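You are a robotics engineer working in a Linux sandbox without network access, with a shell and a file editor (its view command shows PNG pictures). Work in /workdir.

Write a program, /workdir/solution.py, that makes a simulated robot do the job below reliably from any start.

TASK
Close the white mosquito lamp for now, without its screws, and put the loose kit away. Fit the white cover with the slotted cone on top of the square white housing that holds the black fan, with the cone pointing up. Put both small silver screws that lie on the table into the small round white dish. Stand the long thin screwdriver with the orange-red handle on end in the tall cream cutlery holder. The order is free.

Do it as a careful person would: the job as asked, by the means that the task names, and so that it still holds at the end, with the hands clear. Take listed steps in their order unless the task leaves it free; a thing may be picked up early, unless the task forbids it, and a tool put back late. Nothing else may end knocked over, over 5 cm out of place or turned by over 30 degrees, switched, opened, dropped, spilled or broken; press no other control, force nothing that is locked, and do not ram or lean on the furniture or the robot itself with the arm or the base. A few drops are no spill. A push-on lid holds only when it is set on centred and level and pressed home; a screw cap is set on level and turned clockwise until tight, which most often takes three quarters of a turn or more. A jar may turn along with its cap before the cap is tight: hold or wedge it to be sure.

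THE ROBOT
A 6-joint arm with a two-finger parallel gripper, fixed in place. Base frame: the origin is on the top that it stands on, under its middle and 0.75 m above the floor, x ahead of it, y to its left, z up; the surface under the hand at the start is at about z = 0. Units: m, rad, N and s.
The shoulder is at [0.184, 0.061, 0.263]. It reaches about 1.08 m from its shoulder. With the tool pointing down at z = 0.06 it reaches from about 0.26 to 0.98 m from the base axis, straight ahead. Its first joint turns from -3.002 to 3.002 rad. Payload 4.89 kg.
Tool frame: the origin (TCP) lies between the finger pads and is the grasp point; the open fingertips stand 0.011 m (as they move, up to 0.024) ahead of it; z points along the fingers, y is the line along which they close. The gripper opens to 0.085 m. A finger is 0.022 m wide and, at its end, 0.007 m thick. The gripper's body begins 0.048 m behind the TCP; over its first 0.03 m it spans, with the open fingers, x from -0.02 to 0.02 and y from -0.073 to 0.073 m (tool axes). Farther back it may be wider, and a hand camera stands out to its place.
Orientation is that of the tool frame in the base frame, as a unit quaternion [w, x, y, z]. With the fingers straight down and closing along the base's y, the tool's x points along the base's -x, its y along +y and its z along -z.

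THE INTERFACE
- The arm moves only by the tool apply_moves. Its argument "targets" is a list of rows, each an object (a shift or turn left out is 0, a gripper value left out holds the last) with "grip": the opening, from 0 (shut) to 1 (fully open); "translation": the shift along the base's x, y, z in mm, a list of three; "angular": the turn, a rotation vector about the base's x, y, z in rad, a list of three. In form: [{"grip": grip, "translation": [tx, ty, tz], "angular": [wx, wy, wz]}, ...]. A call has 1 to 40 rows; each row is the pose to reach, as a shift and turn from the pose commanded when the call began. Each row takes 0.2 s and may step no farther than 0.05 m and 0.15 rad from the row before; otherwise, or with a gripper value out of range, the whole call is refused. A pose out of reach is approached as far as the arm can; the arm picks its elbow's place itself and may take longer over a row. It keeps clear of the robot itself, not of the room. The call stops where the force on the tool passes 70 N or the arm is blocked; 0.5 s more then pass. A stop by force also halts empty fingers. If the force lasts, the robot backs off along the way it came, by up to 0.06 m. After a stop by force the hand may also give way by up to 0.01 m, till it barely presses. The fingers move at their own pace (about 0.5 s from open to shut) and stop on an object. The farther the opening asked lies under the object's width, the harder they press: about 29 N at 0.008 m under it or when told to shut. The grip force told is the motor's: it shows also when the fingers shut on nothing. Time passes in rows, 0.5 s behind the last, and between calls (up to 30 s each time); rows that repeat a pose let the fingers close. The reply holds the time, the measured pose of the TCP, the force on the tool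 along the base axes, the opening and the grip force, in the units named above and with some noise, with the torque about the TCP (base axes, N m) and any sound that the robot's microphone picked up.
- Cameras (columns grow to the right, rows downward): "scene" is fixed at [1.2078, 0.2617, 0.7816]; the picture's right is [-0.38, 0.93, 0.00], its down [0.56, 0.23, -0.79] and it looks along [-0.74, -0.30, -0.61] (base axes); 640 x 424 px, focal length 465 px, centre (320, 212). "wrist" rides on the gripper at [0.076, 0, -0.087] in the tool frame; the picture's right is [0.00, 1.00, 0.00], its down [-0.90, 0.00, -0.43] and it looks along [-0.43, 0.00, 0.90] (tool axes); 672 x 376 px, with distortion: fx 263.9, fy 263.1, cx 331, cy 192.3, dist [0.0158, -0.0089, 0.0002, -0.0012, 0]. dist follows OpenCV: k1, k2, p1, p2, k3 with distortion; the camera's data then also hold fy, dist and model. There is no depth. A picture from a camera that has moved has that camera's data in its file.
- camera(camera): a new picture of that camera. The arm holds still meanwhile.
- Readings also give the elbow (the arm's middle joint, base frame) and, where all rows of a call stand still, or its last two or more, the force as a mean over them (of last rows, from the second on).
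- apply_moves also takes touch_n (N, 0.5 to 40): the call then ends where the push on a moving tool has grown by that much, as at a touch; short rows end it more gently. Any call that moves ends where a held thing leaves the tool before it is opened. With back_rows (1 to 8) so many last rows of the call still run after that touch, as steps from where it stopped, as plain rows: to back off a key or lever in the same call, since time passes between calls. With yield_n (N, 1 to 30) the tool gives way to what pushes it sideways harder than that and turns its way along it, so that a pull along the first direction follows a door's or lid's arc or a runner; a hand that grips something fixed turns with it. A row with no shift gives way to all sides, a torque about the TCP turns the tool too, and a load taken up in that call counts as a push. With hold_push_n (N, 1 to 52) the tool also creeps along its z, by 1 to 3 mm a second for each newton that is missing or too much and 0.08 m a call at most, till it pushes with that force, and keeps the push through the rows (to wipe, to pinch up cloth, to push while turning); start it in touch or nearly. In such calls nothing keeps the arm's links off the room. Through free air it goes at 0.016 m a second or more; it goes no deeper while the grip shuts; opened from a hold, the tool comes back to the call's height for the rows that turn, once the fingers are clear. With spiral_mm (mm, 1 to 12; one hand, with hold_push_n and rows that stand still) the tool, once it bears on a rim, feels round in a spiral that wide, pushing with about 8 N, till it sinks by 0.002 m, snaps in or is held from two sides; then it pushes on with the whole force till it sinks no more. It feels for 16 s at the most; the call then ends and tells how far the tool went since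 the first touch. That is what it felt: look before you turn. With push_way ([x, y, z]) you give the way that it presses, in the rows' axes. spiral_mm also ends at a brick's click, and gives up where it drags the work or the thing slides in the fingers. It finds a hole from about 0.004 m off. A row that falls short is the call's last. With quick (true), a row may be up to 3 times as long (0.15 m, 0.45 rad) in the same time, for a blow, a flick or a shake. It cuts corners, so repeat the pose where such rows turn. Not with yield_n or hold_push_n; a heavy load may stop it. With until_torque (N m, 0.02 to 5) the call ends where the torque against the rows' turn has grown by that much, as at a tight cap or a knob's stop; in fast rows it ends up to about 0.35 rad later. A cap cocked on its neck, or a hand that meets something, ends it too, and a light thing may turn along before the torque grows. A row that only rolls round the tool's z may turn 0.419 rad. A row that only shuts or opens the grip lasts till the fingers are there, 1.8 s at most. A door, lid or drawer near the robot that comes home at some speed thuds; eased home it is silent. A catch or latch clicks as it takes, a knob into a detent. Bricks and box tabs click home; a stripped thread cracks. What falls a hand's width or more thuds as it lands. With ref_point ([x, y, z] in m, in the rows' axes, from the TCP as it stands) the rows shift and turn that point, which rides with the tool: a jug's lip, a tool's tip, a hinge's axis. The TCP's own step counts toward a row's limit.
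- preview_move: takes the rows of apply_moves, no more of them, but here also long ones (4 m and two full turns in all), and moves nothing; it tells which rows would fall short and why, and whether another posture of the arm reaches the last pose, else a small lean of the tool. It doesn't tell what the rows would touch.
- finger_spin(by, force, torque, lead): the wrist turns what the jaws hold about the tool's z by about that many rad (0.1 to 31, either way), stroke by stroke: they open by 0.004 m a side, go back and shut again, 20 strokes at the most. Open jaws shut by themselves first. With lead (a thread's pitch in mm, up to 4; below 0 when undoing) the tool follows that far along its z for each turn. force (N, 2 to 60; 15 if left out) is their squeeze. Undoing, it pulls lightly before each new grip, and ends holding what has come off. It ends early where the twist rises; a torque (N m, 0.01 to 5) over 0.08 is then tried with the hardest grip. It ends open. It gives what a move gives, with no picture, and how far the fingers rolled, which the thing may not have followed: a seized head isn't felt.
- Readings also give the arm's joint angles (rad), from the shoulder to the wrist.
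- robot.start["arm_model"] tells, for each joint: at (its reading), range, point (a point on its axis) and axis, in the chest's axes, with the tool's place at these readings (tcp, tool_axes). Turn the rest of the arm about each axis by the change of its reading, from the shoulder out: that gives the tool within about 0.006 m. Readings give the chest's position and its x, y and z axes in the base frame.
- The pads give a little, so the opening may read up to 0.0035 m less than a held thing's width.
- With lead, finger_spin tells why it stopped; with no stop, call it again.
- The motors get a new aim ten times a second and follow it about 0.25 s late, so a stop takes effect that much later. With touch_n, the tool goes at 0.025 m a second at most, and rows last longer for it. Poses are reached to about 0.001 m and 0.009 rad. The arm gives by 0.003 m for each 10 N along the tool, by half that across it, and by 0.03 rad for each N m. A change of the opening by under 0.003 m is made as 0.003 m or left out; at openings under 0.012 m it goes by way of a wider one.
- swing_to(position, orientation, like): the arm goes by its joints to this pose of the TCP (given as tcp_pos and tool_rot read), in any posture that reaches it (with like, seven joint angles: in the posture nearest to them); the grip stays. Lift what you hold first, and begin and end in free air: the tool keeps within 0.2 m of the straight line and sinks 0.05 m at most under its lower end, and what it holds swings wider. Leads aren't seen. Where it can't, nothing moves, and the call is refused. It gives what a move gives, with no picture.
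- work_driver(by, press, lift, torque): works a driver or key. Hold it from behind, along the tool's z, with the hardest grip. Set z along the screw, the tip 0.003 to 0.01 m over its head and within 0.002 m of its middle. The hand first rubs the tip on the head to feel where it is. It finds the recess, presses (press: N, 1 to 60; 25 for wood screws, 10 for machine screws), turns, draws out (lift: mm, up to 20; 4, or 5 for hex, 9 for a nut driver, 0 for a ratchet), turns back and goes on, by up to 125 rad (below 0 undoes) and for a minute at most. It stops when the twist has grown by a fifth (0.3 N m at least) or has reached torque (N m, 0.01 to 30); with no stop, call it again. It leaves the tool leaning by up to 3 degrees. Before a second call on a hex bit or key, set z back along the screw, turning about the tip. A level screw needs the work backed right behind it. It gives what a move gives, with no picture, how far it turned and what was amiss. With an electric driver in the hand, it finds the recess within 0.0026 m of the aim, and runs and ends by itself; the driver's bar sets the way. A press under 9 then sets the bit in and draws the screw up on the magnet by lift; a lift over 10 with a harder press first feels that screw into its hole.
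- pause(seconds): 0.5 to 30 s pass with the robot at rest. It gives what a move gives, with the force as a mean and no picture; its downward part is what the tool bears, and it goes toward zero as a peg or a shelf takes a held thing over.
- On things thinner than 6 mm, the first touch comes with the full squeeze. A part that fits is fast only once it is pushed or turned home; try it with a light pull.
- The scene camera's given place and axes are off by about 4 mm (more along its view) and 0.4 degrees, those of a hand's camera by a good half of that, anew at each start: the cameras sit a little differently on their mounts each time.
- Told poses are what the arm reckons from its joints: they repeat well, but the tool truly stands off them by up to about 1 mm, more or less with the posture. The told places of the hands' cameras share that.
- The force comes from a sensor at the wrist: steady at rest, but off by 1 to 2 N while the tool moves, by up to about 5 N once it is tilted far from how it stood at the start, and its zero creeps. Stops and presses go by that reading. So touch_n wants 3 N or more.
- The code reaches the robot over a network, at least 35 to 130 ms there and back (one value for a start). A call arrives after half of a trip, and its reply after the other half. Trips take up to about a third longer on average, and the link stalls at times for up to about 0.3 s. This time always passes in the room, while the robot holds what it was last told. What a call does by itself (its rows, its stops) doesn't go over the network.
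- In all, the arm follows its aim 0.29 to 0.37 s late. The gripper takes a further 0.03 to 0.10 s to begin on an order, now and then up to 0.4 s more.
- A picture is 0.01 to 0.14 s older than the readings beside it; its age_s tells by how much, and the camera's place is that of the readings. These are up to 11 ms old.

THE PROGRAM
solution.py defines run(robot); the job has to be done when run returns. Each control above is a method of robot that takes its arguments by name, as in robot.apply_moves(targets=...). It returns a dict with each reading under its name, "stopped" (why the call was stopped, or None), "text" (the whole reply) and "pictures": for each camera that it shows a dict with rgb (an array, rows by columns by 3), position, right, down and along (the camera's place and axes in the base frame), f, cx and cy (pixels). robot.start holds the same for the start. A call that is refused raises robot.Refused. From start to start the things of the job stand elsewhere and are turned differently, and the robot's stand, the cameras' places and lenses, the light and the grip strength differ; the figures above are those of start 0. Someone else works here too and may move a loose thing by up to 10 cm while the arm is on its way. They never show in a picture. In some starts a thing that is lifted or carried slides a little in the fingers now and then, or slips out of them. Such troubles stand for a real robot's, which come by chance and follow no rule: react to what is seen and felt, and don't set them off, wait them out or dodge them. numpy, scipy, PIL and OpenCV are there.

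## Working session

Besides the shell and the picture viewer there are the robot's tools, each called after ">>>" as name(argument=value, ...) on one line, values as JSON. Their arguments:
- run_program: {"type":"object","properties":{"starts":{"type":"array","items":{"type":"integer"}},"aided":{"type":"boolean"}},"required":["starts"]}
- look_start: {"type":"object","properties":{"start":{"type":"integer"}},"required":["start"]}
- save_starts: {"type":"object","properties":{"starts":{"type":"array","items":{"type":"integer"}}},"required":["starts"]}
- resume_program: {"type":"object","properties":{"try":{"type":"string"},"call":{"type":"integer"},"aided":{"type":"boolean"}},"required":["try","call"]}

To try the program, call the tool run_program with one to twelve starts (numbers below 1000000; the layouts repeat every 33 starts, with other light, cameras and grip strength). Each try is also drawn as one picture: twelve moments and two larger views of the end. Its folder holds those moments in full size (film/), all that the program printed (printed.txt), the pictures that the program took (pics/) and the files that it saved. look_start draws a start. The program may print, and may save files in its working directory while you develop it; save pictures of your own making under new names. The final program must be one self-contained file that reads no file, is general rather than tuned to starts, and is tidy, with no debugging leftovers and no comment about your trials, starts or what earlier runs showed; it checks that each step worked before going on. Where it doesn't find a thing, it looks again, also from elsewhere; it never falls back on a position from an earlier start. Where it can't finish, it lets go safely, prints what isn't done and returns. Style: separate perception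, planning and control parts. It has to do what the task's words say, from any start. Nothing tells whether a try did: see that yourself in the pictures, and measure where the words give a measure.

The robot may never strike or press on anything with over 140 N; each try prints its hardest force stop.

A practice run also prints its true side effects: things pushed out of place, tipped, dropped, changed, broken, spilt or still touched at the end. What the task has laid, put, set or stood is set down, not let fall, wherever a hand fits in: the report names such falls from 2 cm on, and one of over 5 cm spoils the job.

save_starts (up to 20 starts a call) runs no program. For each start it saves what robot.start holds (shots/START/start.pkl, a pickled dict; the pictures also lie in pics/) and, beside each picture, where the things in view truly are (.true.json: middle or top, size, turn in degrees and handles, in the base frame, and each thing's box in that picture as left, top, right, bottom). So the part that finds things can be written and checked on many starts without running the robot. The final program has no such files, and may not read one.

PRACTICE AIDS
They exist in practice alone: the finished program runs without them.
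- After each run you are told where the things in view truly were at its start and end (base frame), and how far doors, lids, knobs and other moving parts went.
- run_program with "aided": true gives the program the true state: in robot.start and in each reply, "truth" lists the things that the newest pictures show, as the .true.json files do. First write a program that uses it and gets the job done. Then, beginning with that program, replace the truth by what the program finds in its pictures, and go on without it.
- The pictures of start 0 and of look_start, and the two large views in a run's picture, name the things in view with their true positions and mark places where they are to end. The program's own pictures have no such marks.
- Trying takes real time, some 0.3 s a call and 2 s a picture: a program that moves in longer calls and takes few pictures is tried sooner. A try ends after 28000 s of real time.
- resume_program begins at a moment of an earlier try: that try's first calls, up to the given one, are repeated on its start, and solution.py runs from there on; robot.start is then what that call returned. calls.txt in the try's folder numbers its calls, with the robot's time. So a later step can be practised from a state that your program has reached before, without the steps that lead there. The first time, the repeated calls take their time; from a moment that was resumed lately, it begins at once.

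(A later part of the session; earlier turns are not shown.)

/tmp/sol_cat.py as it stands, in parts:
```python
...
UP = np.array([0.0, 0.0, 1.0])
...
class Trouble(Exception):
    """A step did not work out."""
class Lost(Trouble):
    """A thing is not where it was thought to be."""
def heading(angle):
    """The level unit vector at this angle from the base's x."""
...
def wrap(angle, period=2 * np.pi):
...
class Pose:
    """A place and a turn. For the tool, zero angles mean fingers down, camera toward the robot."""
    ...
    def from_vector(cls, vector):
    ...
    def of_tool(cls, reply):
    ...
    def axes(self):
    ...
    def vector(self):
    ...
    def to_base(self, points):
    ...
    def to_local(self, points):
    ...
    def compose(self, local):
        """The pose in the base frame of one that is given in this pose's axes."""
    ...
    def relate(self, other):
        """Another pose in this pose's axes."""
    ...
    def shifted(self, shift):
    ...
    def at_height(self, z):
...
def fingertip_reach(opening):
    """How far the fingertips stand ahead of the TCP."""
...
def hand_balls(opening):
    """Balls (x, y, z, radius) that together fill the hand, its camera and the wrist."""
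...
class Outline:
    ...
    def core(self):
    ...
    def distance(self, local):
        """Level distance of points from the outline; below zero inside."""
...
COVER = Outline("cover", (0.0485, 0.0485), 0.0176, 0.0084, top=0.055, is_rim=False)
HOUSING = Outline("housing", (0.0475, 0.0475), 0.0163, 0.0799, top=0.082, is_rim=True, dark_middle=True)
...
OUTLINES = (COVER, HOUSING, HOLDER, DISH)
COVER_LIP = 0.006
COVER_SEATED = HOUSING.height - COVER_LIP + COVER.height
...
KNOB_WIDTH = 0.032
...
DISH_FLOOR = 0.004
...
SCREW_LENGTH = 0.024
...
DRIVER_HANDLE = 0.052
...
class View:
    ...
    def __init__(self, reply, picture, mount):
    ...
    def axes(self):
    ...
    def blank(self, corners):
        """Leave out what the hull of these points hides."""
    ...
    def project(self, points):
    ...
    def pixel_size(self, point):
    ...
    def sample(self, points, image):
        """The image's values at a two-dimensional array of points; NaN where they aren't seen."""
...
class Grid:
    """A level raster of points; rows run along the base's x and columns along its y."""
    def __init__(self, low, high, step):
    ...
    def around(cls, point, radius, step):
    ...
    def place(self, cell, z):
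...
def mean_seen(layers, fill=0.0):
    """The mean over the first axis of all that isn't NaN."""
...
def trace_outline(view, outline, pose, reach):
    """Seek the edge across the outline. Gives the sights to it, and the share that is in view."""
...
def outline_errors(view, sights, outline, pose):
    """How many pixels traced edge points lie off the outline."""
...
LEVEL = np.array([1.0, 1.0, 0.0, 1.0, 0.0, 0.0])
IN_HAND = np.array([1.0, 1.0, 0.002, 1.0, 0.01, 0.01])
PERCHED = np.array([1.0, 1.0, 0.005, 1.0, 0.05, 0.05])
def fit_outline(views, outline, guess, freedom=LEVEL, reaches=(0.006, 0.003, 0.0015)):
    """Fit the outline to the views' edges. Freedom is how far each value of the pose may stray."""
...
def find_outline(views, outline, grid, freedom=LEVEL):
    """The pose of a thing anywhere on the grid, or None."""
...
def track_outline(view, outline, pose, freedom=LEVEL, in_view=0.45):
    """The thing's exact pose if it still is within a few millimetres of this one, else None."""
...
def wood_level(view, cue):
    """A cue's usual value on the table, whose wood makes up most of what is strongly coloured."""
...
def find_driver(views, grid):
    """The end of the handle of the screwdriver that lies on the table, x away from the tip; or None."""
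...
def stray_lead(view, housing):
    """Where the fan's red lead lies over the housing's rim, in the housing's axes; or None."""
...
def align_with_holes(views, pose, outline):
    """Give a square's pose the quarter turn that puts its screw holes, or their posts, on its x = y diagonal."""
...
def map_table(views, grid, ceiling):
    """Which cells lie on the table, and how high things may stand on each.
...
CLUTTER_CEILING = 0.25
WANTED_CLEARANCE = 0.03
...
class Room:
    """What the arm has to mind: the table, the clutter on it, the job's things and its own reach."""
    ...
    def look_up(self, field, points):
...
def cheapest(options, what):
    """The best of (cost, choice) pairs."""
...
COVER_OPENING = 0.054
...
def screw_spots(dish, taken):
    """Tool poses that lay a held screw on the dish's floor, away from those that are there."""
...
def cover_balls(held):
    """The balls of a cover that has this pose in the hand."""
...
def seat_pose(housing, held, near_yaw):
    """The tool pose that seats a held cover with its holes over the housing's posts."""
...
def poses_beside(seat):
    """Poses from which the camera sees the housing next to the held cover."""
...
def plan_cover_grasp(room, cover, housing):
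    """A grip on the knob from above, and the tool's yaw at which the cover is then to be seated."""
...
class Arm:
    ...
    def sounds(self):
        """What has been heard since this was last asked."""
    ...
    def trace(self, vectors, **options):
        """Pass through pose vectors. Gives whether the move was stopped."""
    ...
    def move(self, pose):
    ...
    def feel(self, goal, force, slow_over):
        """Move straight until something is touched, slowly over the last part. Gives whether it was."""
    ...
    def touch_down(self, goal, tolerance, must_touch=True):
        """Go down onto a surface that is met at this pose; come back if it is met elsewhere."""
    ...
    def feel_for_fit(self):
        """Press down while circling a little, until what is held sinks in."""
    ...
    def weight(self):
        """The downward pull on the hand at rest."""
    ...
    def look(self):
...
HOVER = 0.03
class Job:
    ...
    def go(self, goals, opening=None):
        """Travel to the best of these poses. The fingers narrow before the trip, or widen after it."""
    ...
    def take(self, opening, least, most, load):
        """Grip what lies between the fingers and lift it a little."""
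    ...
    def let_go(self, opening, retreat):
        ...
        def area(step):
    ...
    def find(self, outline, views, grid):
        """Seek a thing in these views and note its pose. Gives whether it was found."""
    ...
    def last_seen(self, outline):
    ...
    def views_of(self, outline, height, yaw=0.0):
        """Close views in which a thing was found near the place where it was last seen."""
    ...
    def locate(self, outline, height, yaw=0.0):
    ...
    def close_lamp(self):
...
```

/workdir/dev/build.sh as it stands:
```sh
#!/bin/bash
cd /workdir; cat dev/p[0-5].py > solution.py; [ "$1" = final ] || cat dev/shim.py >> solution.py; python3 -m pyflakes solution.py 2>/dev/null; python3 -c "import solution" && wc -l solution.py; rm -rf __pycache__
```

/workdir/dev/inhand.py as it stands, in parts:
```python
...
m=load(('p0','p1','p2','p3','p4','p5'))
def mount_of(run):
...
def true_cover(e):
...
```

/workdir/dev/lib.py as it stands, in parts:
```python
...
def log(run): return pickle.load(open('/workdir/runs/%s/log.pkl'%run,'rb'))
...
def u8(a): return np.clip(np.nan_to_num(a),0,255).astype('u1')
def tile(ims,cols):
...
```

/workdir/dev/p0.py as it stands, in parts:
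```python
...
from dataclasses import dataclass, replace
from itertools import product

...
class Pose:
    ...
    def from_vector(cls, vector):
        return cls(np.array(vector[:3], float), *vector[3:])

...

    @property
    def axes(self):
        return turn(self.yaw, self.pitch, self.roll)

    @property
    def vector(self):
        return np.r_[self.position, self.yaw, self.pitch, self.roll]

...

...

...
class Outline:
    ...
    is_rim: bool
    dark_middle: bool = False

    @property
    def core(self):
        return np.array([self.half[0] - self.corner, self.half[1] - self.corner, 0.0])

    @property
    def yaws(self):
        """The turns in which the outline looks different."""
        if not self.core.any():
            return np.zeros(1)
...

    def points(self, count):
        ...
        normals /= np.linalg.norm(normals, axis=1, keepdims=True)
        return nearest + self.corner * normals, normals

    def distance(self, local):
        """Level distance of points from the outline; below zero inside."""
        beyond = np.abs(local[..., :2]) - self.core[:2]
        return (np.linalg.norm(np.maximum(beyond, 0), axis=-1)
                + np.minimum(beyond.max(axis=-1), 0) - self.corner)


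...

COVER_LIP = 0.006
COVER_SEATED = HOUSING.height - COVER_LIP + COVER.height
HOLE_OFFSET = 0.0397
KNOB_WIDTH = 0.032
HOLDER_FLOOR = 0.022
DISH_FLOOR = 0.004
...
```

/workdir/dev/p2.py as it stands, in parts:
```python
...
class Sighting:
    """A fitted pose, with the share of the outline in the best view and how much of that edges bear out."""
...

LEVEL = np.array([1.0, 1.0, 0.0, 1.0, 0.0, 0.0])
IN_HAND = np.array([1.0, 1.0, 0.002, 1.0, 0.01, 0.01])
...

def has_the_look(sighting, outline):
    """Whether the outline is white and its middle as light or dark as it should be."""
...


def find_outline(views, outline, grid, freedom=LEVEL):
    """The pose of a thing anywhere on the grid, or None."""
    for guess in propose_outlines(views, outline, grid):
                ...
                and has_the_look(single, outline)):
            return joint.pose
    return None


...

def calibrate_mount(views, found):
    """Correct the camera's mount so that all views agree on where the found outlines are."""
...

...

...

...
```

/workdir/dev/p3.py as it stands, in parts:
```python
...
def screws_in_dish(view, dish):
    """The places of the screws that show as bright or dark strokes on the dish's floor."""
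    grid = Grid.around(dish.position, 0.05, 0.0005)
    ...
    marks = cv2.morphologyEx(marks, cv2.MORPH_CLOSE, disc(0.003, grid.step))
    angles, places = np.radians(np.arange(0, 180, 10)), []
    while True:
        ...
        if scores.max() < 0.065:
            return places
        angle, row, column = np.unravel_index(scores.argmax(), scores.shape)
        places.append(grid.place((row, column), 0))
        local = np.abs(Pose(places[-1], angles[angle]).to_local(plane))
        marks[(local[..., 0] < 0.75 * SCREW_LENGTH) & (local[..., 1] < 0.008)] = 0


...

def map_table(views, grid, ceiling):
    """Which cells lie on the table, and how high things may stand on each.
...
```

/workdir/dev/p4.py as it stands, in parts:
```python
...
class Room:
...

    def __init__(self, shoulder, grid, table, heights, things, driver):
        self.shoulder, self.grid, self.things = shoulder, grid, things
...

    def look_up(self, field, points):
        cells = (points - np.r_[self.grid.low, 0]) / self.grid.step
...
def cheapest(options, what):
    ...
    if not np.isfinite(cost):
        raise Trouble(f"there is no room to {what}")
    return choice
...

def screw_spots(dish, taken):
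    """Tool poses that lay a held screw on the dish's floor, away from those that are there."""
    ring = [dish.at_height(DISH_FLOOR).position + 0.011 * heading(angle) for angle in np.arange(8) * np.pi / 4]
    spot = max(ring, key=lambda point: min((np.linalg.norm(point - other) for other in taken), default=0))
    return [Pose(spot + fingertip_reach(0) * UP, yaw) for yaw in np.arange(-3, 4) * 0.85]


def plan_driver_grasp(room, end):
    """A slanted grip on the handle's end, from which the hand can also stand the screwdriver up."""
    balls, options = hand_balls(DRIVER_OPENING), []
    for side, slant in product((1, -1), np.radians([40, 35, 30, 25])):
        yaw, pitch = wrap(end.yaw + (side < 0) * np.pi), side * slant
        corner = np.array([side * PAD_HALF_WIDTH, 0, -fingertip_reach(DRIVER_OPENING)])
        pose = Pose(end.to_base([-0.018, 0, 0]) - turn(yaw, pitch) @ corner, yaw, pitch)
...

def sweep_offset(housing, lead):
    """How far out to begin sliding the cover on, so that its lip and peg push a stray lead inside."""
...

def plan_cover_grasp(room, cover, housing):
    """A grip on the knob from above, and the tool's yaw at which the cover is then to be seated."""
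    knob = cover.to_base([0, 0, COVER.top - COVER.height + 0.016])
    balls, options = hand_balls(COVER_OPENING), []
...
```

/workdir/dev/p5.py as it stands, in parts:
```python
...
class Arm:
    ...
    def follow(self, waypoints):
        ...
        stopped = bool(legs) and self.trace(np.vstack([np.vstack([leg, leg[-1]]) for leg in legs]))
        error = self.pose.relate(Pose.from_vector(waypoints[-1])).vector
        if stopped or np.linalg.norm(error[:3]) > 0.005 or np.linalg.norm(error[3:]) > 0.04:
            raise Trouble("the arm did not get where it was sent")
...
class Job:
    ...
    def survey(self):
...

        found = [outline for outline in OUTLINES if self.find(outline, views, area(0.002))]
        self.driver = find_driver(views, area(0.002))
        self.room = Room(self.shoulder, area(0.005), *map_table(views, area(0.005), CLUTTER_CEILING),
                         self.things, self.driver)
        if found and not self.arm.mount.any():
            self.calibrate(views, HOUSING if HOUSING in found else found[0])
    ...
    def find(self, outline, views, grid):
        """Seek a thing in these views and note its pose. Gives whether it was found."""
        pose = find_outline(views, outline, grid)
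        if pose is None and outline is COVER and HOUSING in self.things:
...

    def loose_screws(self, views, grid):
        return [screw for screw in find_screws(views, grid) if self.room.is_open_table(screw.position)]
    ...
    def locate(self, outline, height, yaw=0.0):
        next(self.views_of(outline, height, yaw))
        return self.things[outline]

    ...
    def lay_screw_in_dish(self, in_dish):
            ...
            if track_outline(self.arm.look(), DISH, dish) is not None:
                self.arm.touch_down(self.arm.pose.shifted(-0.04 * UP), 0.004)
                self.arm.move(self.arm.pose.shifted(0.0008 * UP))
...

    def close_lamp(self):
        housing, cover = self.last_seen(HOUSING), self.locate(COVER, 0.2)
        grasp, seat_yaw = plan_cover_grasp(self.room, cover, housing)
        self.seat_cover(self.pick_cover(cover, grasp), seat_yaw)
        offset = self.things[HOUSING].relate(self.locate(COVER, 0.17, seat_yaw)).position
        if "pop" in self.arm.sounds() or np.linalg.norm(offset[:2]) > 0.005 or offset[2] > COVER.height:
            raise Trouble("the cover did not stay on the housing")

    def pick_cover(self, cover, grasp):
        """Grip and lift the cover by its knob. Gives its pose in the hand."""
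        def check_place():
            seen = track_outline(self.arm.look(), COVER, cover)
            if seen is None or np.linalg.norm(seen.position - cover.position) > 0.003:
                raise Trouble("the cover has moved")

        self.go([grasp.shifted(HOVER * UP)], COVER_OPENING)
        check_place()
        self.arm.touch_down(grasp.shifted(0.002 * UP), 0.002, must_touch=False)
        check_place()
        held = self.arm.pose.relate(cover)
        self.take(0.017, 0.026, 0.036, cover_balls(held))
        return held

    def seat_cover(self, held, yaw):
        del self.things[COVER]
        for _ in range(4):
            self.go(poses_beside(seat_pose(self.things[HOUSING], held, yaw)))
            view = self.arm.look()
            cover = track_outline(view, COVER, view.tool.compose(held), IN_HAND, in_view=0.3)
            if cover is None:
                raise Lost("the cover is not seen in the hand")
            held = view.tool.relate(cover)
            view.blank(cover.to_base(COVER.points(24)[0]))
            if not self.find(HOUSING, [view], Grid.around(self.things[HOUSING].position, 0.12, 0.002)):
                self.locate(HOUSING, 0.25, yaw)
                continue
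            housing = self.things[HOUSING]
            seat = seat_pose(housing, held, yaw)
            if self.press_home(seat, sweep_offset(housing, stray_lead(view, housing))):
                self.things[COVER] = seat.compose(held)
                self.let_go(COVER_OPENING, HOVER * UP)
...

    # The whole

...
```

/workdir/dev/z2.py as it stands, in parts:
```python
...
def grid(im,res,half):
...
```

View /workdir/dev/m1.png

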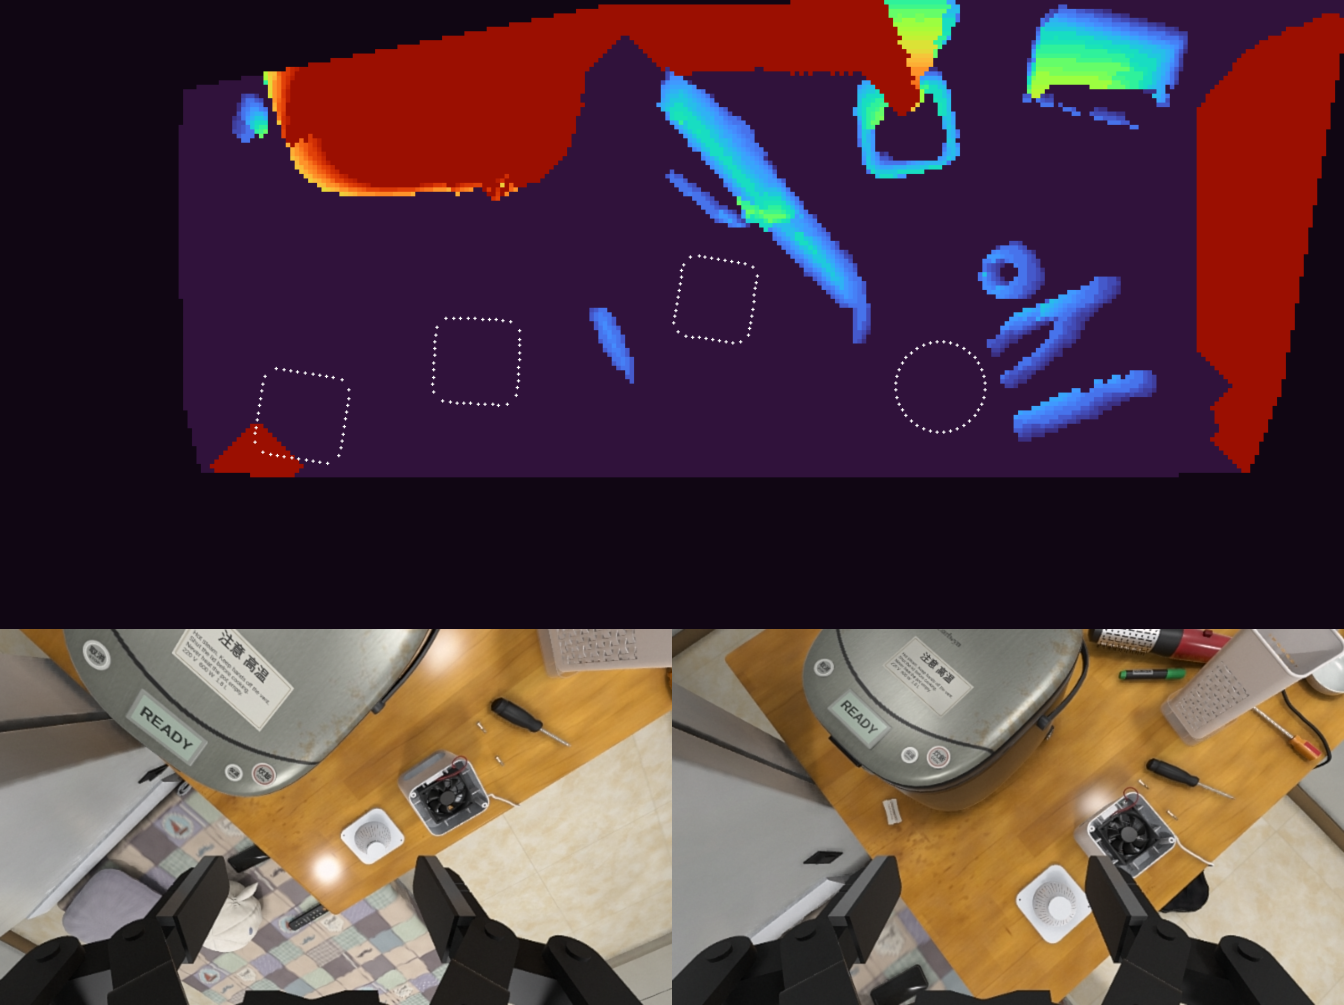

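```bash
cd /workdir && cp -r dev /tmp/dev_bak1 && python3 - <<'E'
import re
def sub(f,a,b,n=1):
    s=open(f).read(); assert s.count(a)>=1,(f,a); assert n==0 or s.count(a)==n,(f,a,s.count(a)); open(f,'w').write(s.replace(a,b))
p0,p2,p3,p4,p5=['dev/p%d.py'%i for i in (0,2,3,4,5)]
# --- squeeze
sub(p0,'''    dark_middle: bool = False

''','''    dark_middle: bool = False
    squeeze: float = 0.0
    squeeze_yaw: float = 0.0

    @property
    def warp(self):
        """The map that narrows the outline as the fingers squeeze it."""
        return np.eye(3) - self.squeeze * np.outer(heading(self.squeeze_yaw), heading(self.squeeze_yaw))

''')
sub(p0,"        return nearest + self.corner * normals, normals\n","        return (nearest + self.corner * normals) @ self.warp, normals\n")
sub(p0,"        beyond = np.abs(local[..., :2]) - self.core[:2]\n","        beyond = np.abs((local @ np.linalg.inv(self.warp))[..., :2]) - self.core[:2]\n")
sub(p0,"COVER_LIP = 0.006\nCOVER_SEATED = HOUSING.height - COVER_LIP + COVER.height\n","COVER_LIP = 0.006\nCOVER_SEATED = HOUSING.height - COVER_LIP + COVER.height\n")
sub(p0,"KNOB_WIDTH = 0.032\n","KNOB_WIDTH = 0.0329\n")
# --- outlines as a generator
sub(p2,'''def find_outline(views, outline, grid, freedom=LEVEL):
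    """The pose of a thing anywhere on the grid, or None."""''','''def find_outlines(views, outline, grid, freedom=LEVEL):
    """The poses on the grid at which a thing seems to be, likeliest first."""''')
sub(p2,'''            return joint.pose
    return None
''','''            yield joint.pose
''')
sub(p2,'''def calibrate_mount(''','''def track_held_cover(view, held, opening):
    """The cover's exact pose in the hand if it still is near this one, else None."""
    squeezed = replace(COVER, squeeze=max(1 - opening / KNOB_WIDTH, 0), squeeze_yaw=np.pi / 2 - held.yaw)
    cover = track_outline(view, squeezed, view.tool.compose(held), IN_HAND, in_view=0.3)
    return None if cover is None else view.tool.relate(cover)


def calibrate_mount(''')
# --- dish screws as poses
sub(p3,'''"""The places of the screws that show as bright or dark strokes on the dish's floor."""''','''"""The poses of the screws that show as bright or dark strokes on the dish's floor."""''')
sub(p3,"angles, places = np.radians(np.arange(0, 180, 10)), []","angles, screws = np.radians(np.arange(0, 180, 10)), []")
sub(p3,"            return places\n","            return screws\n")
sub(p3,'''        places.append(grid.place((row, column), 0))
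        local = np.abs(Pose(places[-1], angles[angle]).to_local(plane))
''','''        screws.append(Pose(grid.place((row, column), 0), angles[angle]))
        local = np.abs(screws[-1].to_local(plane))
''')
s=open(p3).read(); s=s[:s.index('def map_table')]+'''def bare_wood(views):
    """For each view, an image that is 1 where it shows the bare table."""
    pale, red, grey = (np.median([wood_level(view, getattr(view, cue)) for view in views])
                       for cue in ("paleness", "redness", "grey"))
    masks = [(np.abs(view.paleness - pale) < 0.04) & (np.abs(view.redness - red) < 0.05) & (view.grey > 0.5 * grey)
             for view in views]
    return [cv2.erode(cv2.medianBlur(mask.astype(np.uint8), 3), np.ones((3, 3))).astype(np.float32) for mask in masks]


def find_table(views, grid):
    """Which cells lie on the table."""
    wood = mean_seen([view.sample(grid.points(0.0), mask) for view, mask in zip(views, bare_wood(views))])
    cells = np.argwhere(ndimage.binary_opening(wood > 0.45, np.ones((5, 5))))
    table = np.zeros(grid.shape, np.uint8)
    if len(cells):
        cv2.fillConvexPoly(table, cv2.convexHull(cells[:, ::-1].astype(np.int32)), 1)
    return table > 0


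def carve_heights(views, grid, bounds):
    """Lower the bounds on how high things stand on each cell.

    Wherever a view sees bare wood, the whole line of sight is free. Things may bulge a little.
    """
    masks, heights, standing = bare_wood(views), np.zeros(grid.shape), bounds > 0
    for layer in range(1, round(bounds.max() / grid.step) + 1):
        z = layer * grid.step
        if layer % 5 == 0:
            standing = ndimage.binary_dilation(standing)
        standing &= bounds > z - grid.step / 2
        for view, mask in zip(views, masks):
            standing &= ~(view.sample(grid.points(z), mask) > 0.5)
        heights[standing] = z
    return heights
'''
open(p3,'w').write(s)
# --- room
s=open(p4).read(); a=s.index('    def __init__(self, shoulder, grid, table'); b=s.index('    def look_up')
s=s[:a]+'''    def __init__(self, shoulder, grid, views, things):
        self.shoulder, self.grid, self.things = shoulder, grid, things
        self.table_margin = ndimage.distance_transform_edt(find_table(views, grid)) * grid.step
        self.heights = carve_heights(views, grid, CLUTTER_CEILING * (self.table_margin > 2 * grid.step))
        self.distances = None

    def update(self, views=(), driver=None):
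        """Take from the clutter what more views show to be free, and what the job's things account for."""
        plane = self.grid.points(0.0)
        if views:
            self.heights = carve_heights(views, self.grid, self.heights)
        for outline, pose in self.things.items():
            self.heights[outline.distance(pose.to_local(plane)) < outline.blur] = 0
        if driver is not None:
            local = driver.to_local(plane)
            self.heights[(np.abs(local[..., 0] + DRIVER_HANDLE / 2) < 0.04) & (np.abs(local[..., 1]) < 0.016)] = 0
        is_bulky = (self.heights > 0.022) | (ndimage.grey_opening(self.heights, (3, 3)) > 0.006)
        levels = np.arange(0, CLUTTER_CEILING + 2 * WANTED_CLEARANCE, self.grid.step)
        is_free = levels >= (self.heights * is_bulky)[..., None]
        self.distances = (ndimage.distance_transform_edt(is_free) - 0.5) * self.grid.step

    def could_hold(self, outline, pose):
        """Whether there is enough open table around a place for a thing to stand there."""
        points, normals = outline.points(32)
        ring = pose.to_base(points + normals * (outline.blur + 0.005))
        return np.mean((self.look_up(self.table_margin, ring) > 0) & (self.look_up(self.heights, ring) < 0.03)) > 0.25

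'''+s[b:]
open(p4,'w').write(s)
sub(p0,'''    @property
    def yaws(self):''','''    @property
    def blur(self):
        """How much wider the thing may seem on a map that is made from its silhouettes."""
        return 0.02 + self.top / 12

    @property
    def yaws(self):''')
sub(p4,'''        raise Trouble(f"there is no room to {what}")''','''        raise Lost(f"there is no room to {what}")''')
s=open(p4).read(); a=s.index('def screw_spots'); b=s.index('def plan_driver_grasp')
s=s[:a]+'''def screw_spots(dish, taken):
    """Tool poses that lay a held screw on the dish's floor, the fingers clear of the screws that are there."""
    floor = dish.at_height(DISH_FLOOR + fingertip_reach(0)).position
    spots = [Pose(floor + side * 0.01 * heading(yaw + np.pi / 2), yaw)
             for yaw, side in product(np.arange(-7, 8) * 0.39, (1, -1))]
    if not taken:
        return spots[::3]
    others = np.vstack([screw.to_base(np.outer(np.linspace(-0.5, 0.5, 7), [SCREW_LENGTH, 0, 0])) for screw in taken])
    gaps = [(np.abs(spot.to_local(others)[:, :2]) - [0.012, 0.0145]).max(axis=1).min() for spot in spots]
    return [spots[index] for index in np.argsort(gaps)[-4:]]


'''+s[b:]
a=s.index('def sweep_offset'); b=s.index('def plan_cover_grasp')
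s=s[:a]+'''def plan_tuck(room, housing, lead):
    """Two poses between which the shut fingers, just over the rim, push a stray lead inside."""
    rim = min(HOUSING.points(72)[0], key=lambda point: np.linalg.norm(point - lead))
    outward, options = rim / np.linalg.norm(rim), []
    way = housing.yaw + np.arctan2(rim[1], rim[0])
    for side, skew in product((1, -1), (0, 0.3, -0.3)):
        ends = [Pose(housing.to_base(rim + out * outward + (0.002 + fingertip_reach(0)) * UP),
                     wrap(way + side * np.pi / 2 + skew)) for out in (0.028, -0.02)]
        crowding = sum(room.crowding(pose, hand_balls(0.0), ignore=[HOUSING]) for pose in ends)
        options.append((crowding + 0.1 * abs(ends[0].yaw) + 2 * abs(skew), ends))
    return cheapest(options, "tuck the lead in")


'''+s[b:]
open(p4,'w').write(s)
# --- arm
sub(p5,'''        error = self.pose.relate(Pose.from_vector(waypoints[-1])).vector
        if stopped or''','''        if not stopped and 0.0015 < np.linalg.norm(self.pose.position - waypoints[-1][:3]) < 0.02:
            stopped = self.trace([waypoints[-1]] * 2)  # After a press, the aim lay beyond the hand.
        error = self.pose.relate(Pose.from_vector(waypoints[-1])).vector
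        if stopped or''')
sub(p5,'''        found = [outline for outline in OUTLINES if self.find(outline, views, area(0.002))]
        self.driver = find_driver(views, area(0.002))
        self.room = Room(self.shoulder, area(0.005), *map_table(views, area(0.005), CLUTTER_CEILING),
                         self.things, self.driver)
''','''        self.room = Room(self.shoulder, area(0.005), views, self.things)
        found = [outline for outline in OUTLINES if self.find(outline, views, area(0.002))]
        self.driver = find_driver(views, area(0.002))
        self.room.update(driver=self.driver)
''')
s=open(p5).read(); a=s.index('        pose = find_outline(views, outline, grid)'); b=s.index('    def loose_screws')
s=s[:a]+'''        poses = find_outlines(views, outline, grid)
        if outline is COVER and HOUSING in self.things:
            poses = chain(poses, find_outlines(views, replace(COVER, height=COVER_SEATED + 0.002),
                                               Grid.around(self.things[HOUSING].position, 0.08, 0.002), PERCHED))
        for pose in poses:
            if self.room.could_hold(outline, pose):
                self.things[outline] = align_with_holes(views, pose, outline) if outline in (COVER, HOUSING) else pose
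                return True
        return False

'''+s[b:]
open(p5,'w').write(s)
sub(p0,"from itertools import product","from itertools import chain, product")
sub(p5,'''        next(self.views_of(outline, height, yaw))
''','''        self.room.update([next(self.views_of(outline, height, yaw))])
''')
sub(p5,"self.arm.touch_down(self.arm.pose.shifted(-0.04 * UP), 0.004)","self.arm.touch_down(self.arm.pose.shifted(-0.038 * UP), 0.006)")
s=open(p5).read(); a=s.index('    def close_lamp'); b=s.index('    # The whole')
s=s[:a]+'''    def close_lamp(self):
        if self.last_seen(COVER).position[2] < HOUSING.height / 2:
            self.tuck_lead()
        housing, cover = self.last_seen(HOUSING), self.locate(COVER, 0.2)
        grasp, seat_yaw = plan_cover_grasp(self.room, cover, housing)
        self.seat_cover(self.pick_cover(cover, grasp), seat_yaw)
        offset = self.things[HOUSING].relate(self.locate(COVER, 0.17, seat_yaw)).position
        if "pop" in self.arm.sounds() or np.linalg.norm(offset[:2]) > 0.005 or offset[2] > COVER.height:
            raise Trouble("the cover did not stay on the housing")

    def tuck_lead(self):
        """Push the fan's lead in from the rim with a fingertip, so that the cover won't pinch it."""
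        for _ in range(3):
            view, housing = next(self.views_of(HOUSING, 0.17)), self.things[HOUSING]
            lead = stray_lead(view, housing)
            if lead is None:
                return
            start, end = plan_tuck(self.room, housing, lead)
            self.go([start.shifted(HOVER * UP)], 0.0)
            if track_outline(self.arm.look(), HOUSING, housing) is not None:
                self.arm.touch_down(start.shifted(0.002 * UP), 0.002, must_touch=False)
                self.arm.feel(end, 3.0, 0.0)
                self.arm.move(self.arm.pose.shifted(HOVER * UP))

    def pick_cover(self, cover, grasp):
        """Grip and lift the cover by its knob. Gives its pose in the hand."""
        def check_place():
            seen = track_outline(self.arm.look(), COVER, cover)
            if seen is None or np.linalg.norm(seen.position - cover.position) > 0.003:
                raise Trouble("the cover has moved")

        self.go([grasp.shifted(HOVER * UP)], COVER_OPENING)
        check_place()
        self.arm.touch_down(grasp.shifted(0.002 * UP), 0.002, must_touch=False)
        check_place()
        held = self.arm.pose.relate(cover)
        self.take(0.026, 0.028, 0.036, cover_balls(held))
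        return held

    def look_at_held_cover(self, held):
        """A view with the cover left out, and the cover's present pose in the hand."""
        view = self.arm.look()
        held = track_held_cover(view, held, self.arm.width)
        if held is None:
            raise Lost("the cover is not seen in the hand")
        view.blank(view.tool.compose(held).to_base(COVER.points(24)[0]))
        return view, held

    def seat_cover(self, held, yaw):
        del self.things[COVER]
        for _ in range(4):
            self.go(poses_beside(seat_pose(self.things[HOUSING], held, yaw)))
            view, held = self.look_at_held_cover(held)
            if not self.find(HOUSING, [view], Grid.around(self.things[HOUSING].position, 0.12, 0.002)):
                self.locate(HOUSING, 0.25, yaw)
                continue
            self.go([seat_pose(self.things[HOUSING], held, yaw).shifted(HOVER * UP)])
            _, held = self.look_at_held_cover(held)
            seat = seat_pose(self.things[HOUSING], held, yaw)
            if self.press_home(seat):
                self.things[COVER] = seat.compose(held)
                self.let_go(COVER_OPENING, HOVER * UP)
                return
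            self.arm.move(self.arm.pose.shifted(HOVER * UP))
        raise Lost("the cover does not snap on")

    def press_home(self, seat):
        """Press the held cover on and try it with a light pull. Gives whether it holds."""
        self.arm.move(seat.shifted(0.018 * UP))
        hanging = self.arm.weight()
        self.arm.sounds()
        self.arm.feel(seat.shifted(-0.01 * UP), 12.0, 0.02)
        if "snap" not in self.arm.sounds():
            self.arm.feel_for_fit()
        self.arm.move(self.arm.pose.shifted(0.005 * UP))
        if self.arm.weight() < hanging + 0.8:
            return False
        self.arm.feel(self.arm.pose.shifted(-0.01 * UP), 6.0, 0.02)
        return True

'''+s[b:]
open(p5,'w').write(s)
sub(p4,"COVER.top - COVER.height + 0.016]","COVER.top - COVER.height + 0.0172]")
E
dev/build.sh; cat > dev/t5.py <<'E'
import sys; sys.path.insert(0,'/workdir/dev')
from inhand import *
import glob
for run in sys.argv[1:]:
    L=log(run); mo=mount_of(run); held=None
    for i,e in enumerate(L):
        if 'pick_cover/take/grasp' in e['tag'] and held is None: held=m.Pose.of_tool({'tcp_pos':L[i-1]['p'],'tool_rot':L[i-1]['q']}).relate(true_cover(L[i-1])); 
        if e['call']=='camera' and 'seat_cover' in e['tag'] and 'locate' not in e['tag']:
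            v=view(m,e,mo); h=m.track_held_cover(v,held,e['w']); t=v.tool.relate(true_cover(e))
            print(run,i,'w%.1f'%(e['w']*1e3),None if h is None else ((h.position-t.position)*1e3).round(1),None if h is None else np.degrees([m.wrap(h.yaw-t.yaw,np.pi/2),h.pitch,h.roll]).round(1))
        if 'let_go' in e['tag'] and 'seat_cover' in e['tag']: break
E
python3 dev/t5.py 017_start2 017_start4 017_start6 017_start8 017_start10 010_start0 2>&1 | tail -30
```

```text
1468 solution.py
017_start2 262 w30.0 [ 0.5 -0.7 -1.6] [ 0.2  0.1 -0.6]
017_start4 128 w29.6 [ 0.3  0.2 -0.6] [ 0.5  0.4 -0. ]
017_start4 140 w32.8 [ 0.   1.2 -0.6] [-0.1  0.2  0.8]
017_start6 125 w32.0 [0.7 0.3 1.2] [-0.   0.   0.5]
017_start6 136 w32.8 [ 0.8  0.6 -0.3] [ 0.4 -0.1  0.8]
017_start8 125 w32.0 [-1.3  0.7  4.8] [0.2 3.3 0.1]
017_start10 125 w30.8 [ 1.4  0.1 -1.5] [-0.1 -0.1 -0.2]
010_start0 178 w33.2 [-0.1  0.4 -0.4] [-0.6  0.3  0. ]
```

```bash
cd /workdir && python3 - <<'E'
import sys; sys.path.insert(0,'/workdir/dev')
from inhand import *
ims=[]
for run,i in (('017_start8',125),('017_start10',125)):
    L=log(run); mo=mount_of(run); e=L[i]
    v=view(m,e,mo); t=v.tool.relate(true_cover(e))
    sq=m.replace(m.COVER,squeeze=1-e['w']/0.0329,squeeze_yaw=np.pi/2-t.yaw)
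    for fr in ([1,1,0,1,0,0],[1,1,0.002,1,0,0],m.IN_HAND):
        s=m.fit_outline([v],sq,v.tool.compose(t),np.array(fr,float)); h=v.tool.relate(s.pose)
        sights,_=m.trace_outline(v,sq,s.pose,0.0015); er=m.outline_errors(v,sights,sq,s.pose)
        print(run,((h.position-t.position)*1e3).round(1),np.degrees([h.yaw-t.yaw,h.pitch,h.roll]).round(1),s.support,np.sqrt(np.mean(np.minimum(er**2,1))).round(3))
        if fr[2]==0: print(er.round(1))
    im=cv2.resize(e['pic']['rgb'][90:280,230:430,::-1],None,fx=3,fy=3,interpolation=cv2.INTER_CUBIC)
    for u in v.project(v.centre+sights@v.axes.T): cv2.circle(im,(int((u[0]-230+.5)*3),int((u[1]-90+.5)*3)),1,(0,0,255),-1)
    ims.append(im)
cv2.imwrite('dev/m1.png',tile(ims,2))
E
```

```text
017_start8 [-0.7 -1.  -0. ] [ 0.4 -0.1 -0.2] 0.6344086021505376 0.481
[ 1.7  0.8  0.8  0.9  0.9  0.3  0.3  0.3  0.2  0.   0.1  0.5  0.5 -0.3 -0.4 -0.5  0.2  0.  -0.7 -0.3 -0.2  0.4  0.4 -0.5 -0.5 -0.5 -0.6 -1.2 -1.  -0.7 -0.7 -0.5 -0.5 -0.5 -0.4 -0.4 -0.2 -0.2 -0.1
 -0.   0.   0.1  0.1 -0.2  0.1  0.  -0.   0.1  0.2  0.3  0.3  0.3  0.3  0.2  0.3  0.3  0.3  0.7  1.  -0.6]
017_start8 [-1.2 -0.1  3.6] [ 0.4 -0.1 -0.2] 0.8404255319148937 0.41
017_start8 [-1.3  0.7  5. ] [ 0.2  3.6 -0. ] 0.8191489361702129 0.281
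017_start10 [1.1 0.2 0. ] [ 0.3 -0.3 -0.1] 0.8085106382978723 0.626
[-1.  -0.9 -1.  -0.8 -0.8 -0.6 -0.5 -0.6 -0.5 -0.5 -0.6 -0.4 -0.6 -0.3 -0.1  0.2  0.5  0.7  0.4  0.4  0.5  0.4 -0.1 -0.1 -0.1 -0.2 -0.1 -0.1 -0.7 -0.7 -0.1 -0.1 -0.  -0.   0.1  0.   0.1  0.1  0.1
  0.2  0.2  0.2 -0.3  0.1  0.1 -0.3 -0.6 -0.9 -1.1 -0.9 -0.9 -0.8 -1.  -0.7 -0.9 -0.8 -0.9 -0.8 -0.7 -0.7 -0.5 -0.4 -0.6 -0.4 -0.6 -0.3 -0.5 -0.3  0.4 -1.3 -1.2 -1.2 -1.3 -1.  -1.1 -0.8 -1.1 -0.9
 -1. ]
017_start10 [ 1.4  0.1 -1.5] [-0.1 -0.3 -0.1] 0.8494623655913978 0.271
017_start10 [ 1.4  0.1 -1.5] [-0.1 -0.2 -0. ] 0.8494623655913978 0.256
```

View /workdir/dev/m1.png

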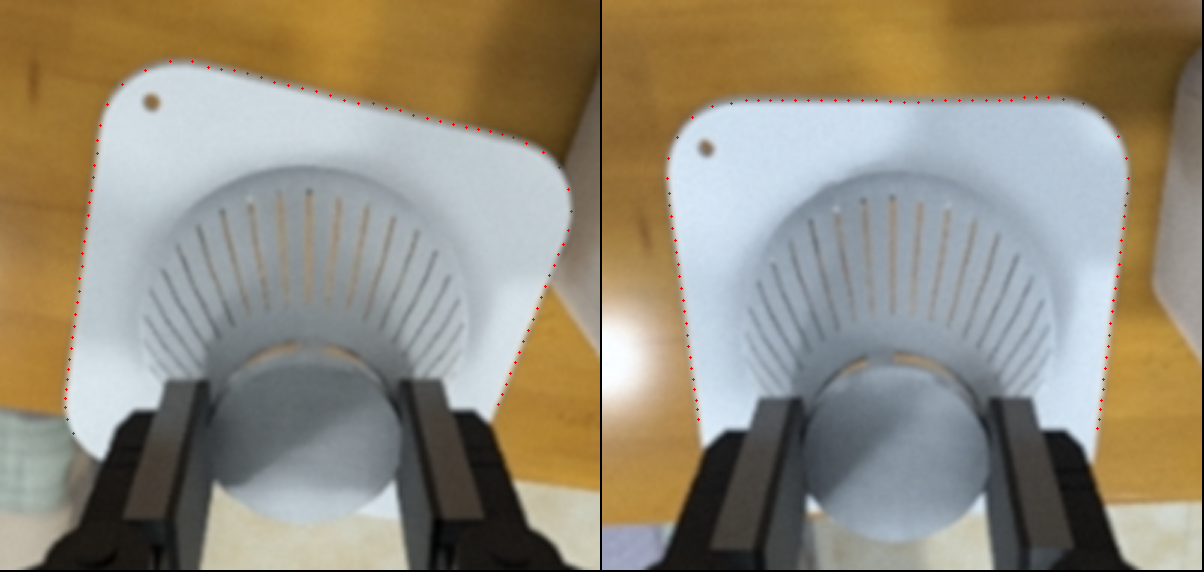

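```bash
cd /workdir && python3 - <<'E'
def sub(f,a,b,n=1):
    s=open(f).read(); assert s.count(a)==n,(f,a,s.count(a)); open(f,'w').write(s.replace(a,b))
p2='dev/p2.py'
s=open(p2).read(); a=s.index('LEVEL = np.array'); b=s.index('def has_the_look')
s=s[:a]+'''# How far a fit may stray in x, y, z, yaw, pitch, roll and squeeze.
LEVEL = np.array([1.0, 1.0, 0.0, 1.0, 0.0, 0.0, 0.0])
IN_HAND = np.array([1.0, 1.0, 0.0, 1.0, 0.01, 0.01, 0.1])
PERCHED = np.array([1.0, 1.0, 0.005, 1.0, 0.05, 0.05, 0.0])


def fit_outline(views, outline, guess, freedom=LEVEL, reaches=(0.006, 0.003, 0.0015)):
    """Fit the outline to the views' edges, seeking them ever nearer to it."""
    free = freedom > 0

    def placed(change):
        values = np.r_[guess.vector, outline.squeeze]
        values[free] += change
        return replace(outline, squeeze=values[6]), Pose.from_vector(values[:6])

    def errors(change):
        off = [outline_errors(view, sights, *placed(change)) for view, (sights, _) in zip(views, traces)]
        return np.concatenate(off + [change / freedom[free]])

    best = np.zeros(free.sum())
    for reach in reaches:
        traces = [trace_outline(view, *placed(best), max(reach, 1.5 * view.pixel_size(guess.position)))
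                  for view in views]
        best = least_squares(errors, best, loss="cauchy", f_scale=0.7, x_scale="jac", max_nfev=20).x

    borne_out = [np.sum(np.abs(outline_errors(view, sights, *placed(best))) < 1.2) / 120
                 for view, (sights, _) in zip(views, traces)]
    index = int(np.argmax(borne_out))
    return Sighting(placed(best)[1], views[index], traces[index][1], borne_out[index] / max(traces[index][1], 1e-6))


'''+s[b:]
open(p2,'w').write(s)
E
python3 dev/t5.py 017_start2 017_start4 017_start6 017_start8 017_start10 010_start0 2>&1 | tail -30
```

```text
017_start2 262 w30.0 [-0.1 -0.7  0.5] [0.2 0.1 0.4]
017_start4 128 w29.6 [0.1 0.1 0.6] [ 0.6  0.4 -0. ]
017_start4 140 w32.8 [-0.5  1.3  1.7] [-0.1  0.1  0.9]
017_start6 125 w32.0 [0.7 0.3 1.3] [0.  0.  0.5]
017_start6 136 w32.8 [0.4 0.6 1.1] [ 0.4 -0.2  1.4]
017_start8 125 w32.0 [-0.4  0.2  0.1] [ 0.5  0.3 -0.2]
017_start10 125 w30.8 [1.1 0.2 0. ] [-0.  -0.  -0.3]
010_start0 178 w33.2 [-0.2  0.4 -0.1] [-0.6  0.2  0.1]
```

```bash
cd /workdir && cat > dev/t6.py <<'E'
import sys; sys.path.insert(0,'/workdir/dev')
from inhand import *
import time
sh=np.array([0.06,0,0.263])
def area(step): return m.Grid(sh+[0.15,-0.75,0],sh+[0.85,0.75,0],step)
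ims=[]
for run,lo,hi in (('017_start11',0,25),('017_start10',262,296),('017_start8',0,25)):
    L=log(run); mo=mount_of(run)
    vs=[view(m,e,mo) for e in L[lo:hi] if e['call']=='camera' and 'survey' in e['tag'] and 'calib' not in e['tag']]
    t=time.time(); things={}; room=m.Room(sh,area(0.005),vs,things); print(run,len(vs),time.time()-t)
    for o in m.OUTLINES:
        for p in m.find_outlines(vs,o,area(0.002)):
            pts,n=o.points(32); ring=p.to_base(pts+n*(o.blur+0.005))
            print('  ',o.name,p.vector[:4],room.could_hold(o,p),np.mean((room.look_up(room.table_margin, ring) > 0) & (room.look_up(room.heights, ring) < 0.03)))
            if room.could_hold(o,p): things.setdefault(o,p)
    room.update()
    def pic():
        im=cv2.applyColorMap(u8((room.distances<0).sum(axis=2)*5),cv2.COLORMAP_TURBO); im[room.table_margin<=0]//=3
        return cv2.resize(im[:115],None,fx=2,fy=2,interpolation=0)
    ims.append(pic())
    t=time.time(); cl=[e for e in L[25:] if e['call']=='camera' and ('locate' in e['tag'] or 'calib' in e['tag'] or 'lying' in e['tag'])][:8]
    for e in cl: room.update([view(m,e,mo)])
    print(len(cl),time.time()-t); ims.append(pic())
cv2.imwrite('dev/m1.png',tile(ims,2))
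E
python3 dev/t6.py
```

```text
017_start11 8 0.8548455238342285
   cover [ 0.631  -0.3604  0.0084  0.0006] True 1.0
   housing [ 0.6124 -0.2188  0.0799  1.5226] True 1.0
   holder [0.5434 0.0489 0.1791 2.9854] True 0.9375
   dish [ 0.6408  0.3001  0.0218 -0.    ] True 1.0
   dish [0.6408 0.3001 0.0218 0.    ] True 1.0
8 1.9165139198303223
017_start10 11 1.1532597541809082
   cover [0.3308 0.6894 0.0084 0.0164] False 0.09375
   housing [ 0.5785 -0.2762  0.0799  0.7847] True 0.90625
   holder [0.5431 0.049  0.1791 2.9854] True 0.9375
   dish [ 0.6404  0.3     0.0218 -0.    ] True 0.96875
8 1.929922342300415
017_start8 8 0.8563737869262695
   cover [ 0.612  -0.4465  0.0084  1.3764] True 0.59375
   housing [ 0.6118 -0.1684  0.0799  1.521 ] True 1.0
   holder [0.543  0.0993 0.1791 2.9845] True 0.96875
   dish [ 0.6407  0.3499  0.0218 -0.    ] True 0.96875
8 1.9025163650512695
```

View /workdir/dev/m1.png

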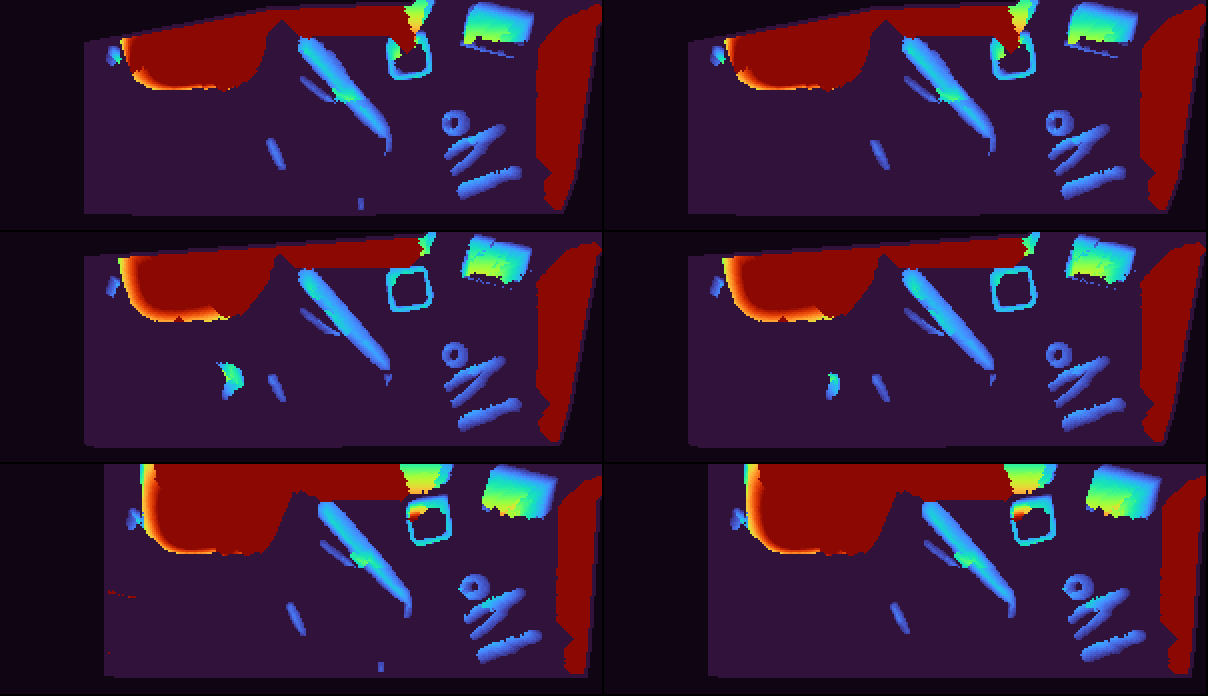

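```bash
cd /workdir
dev/build.sh
```

```text
1469 solution.py
```

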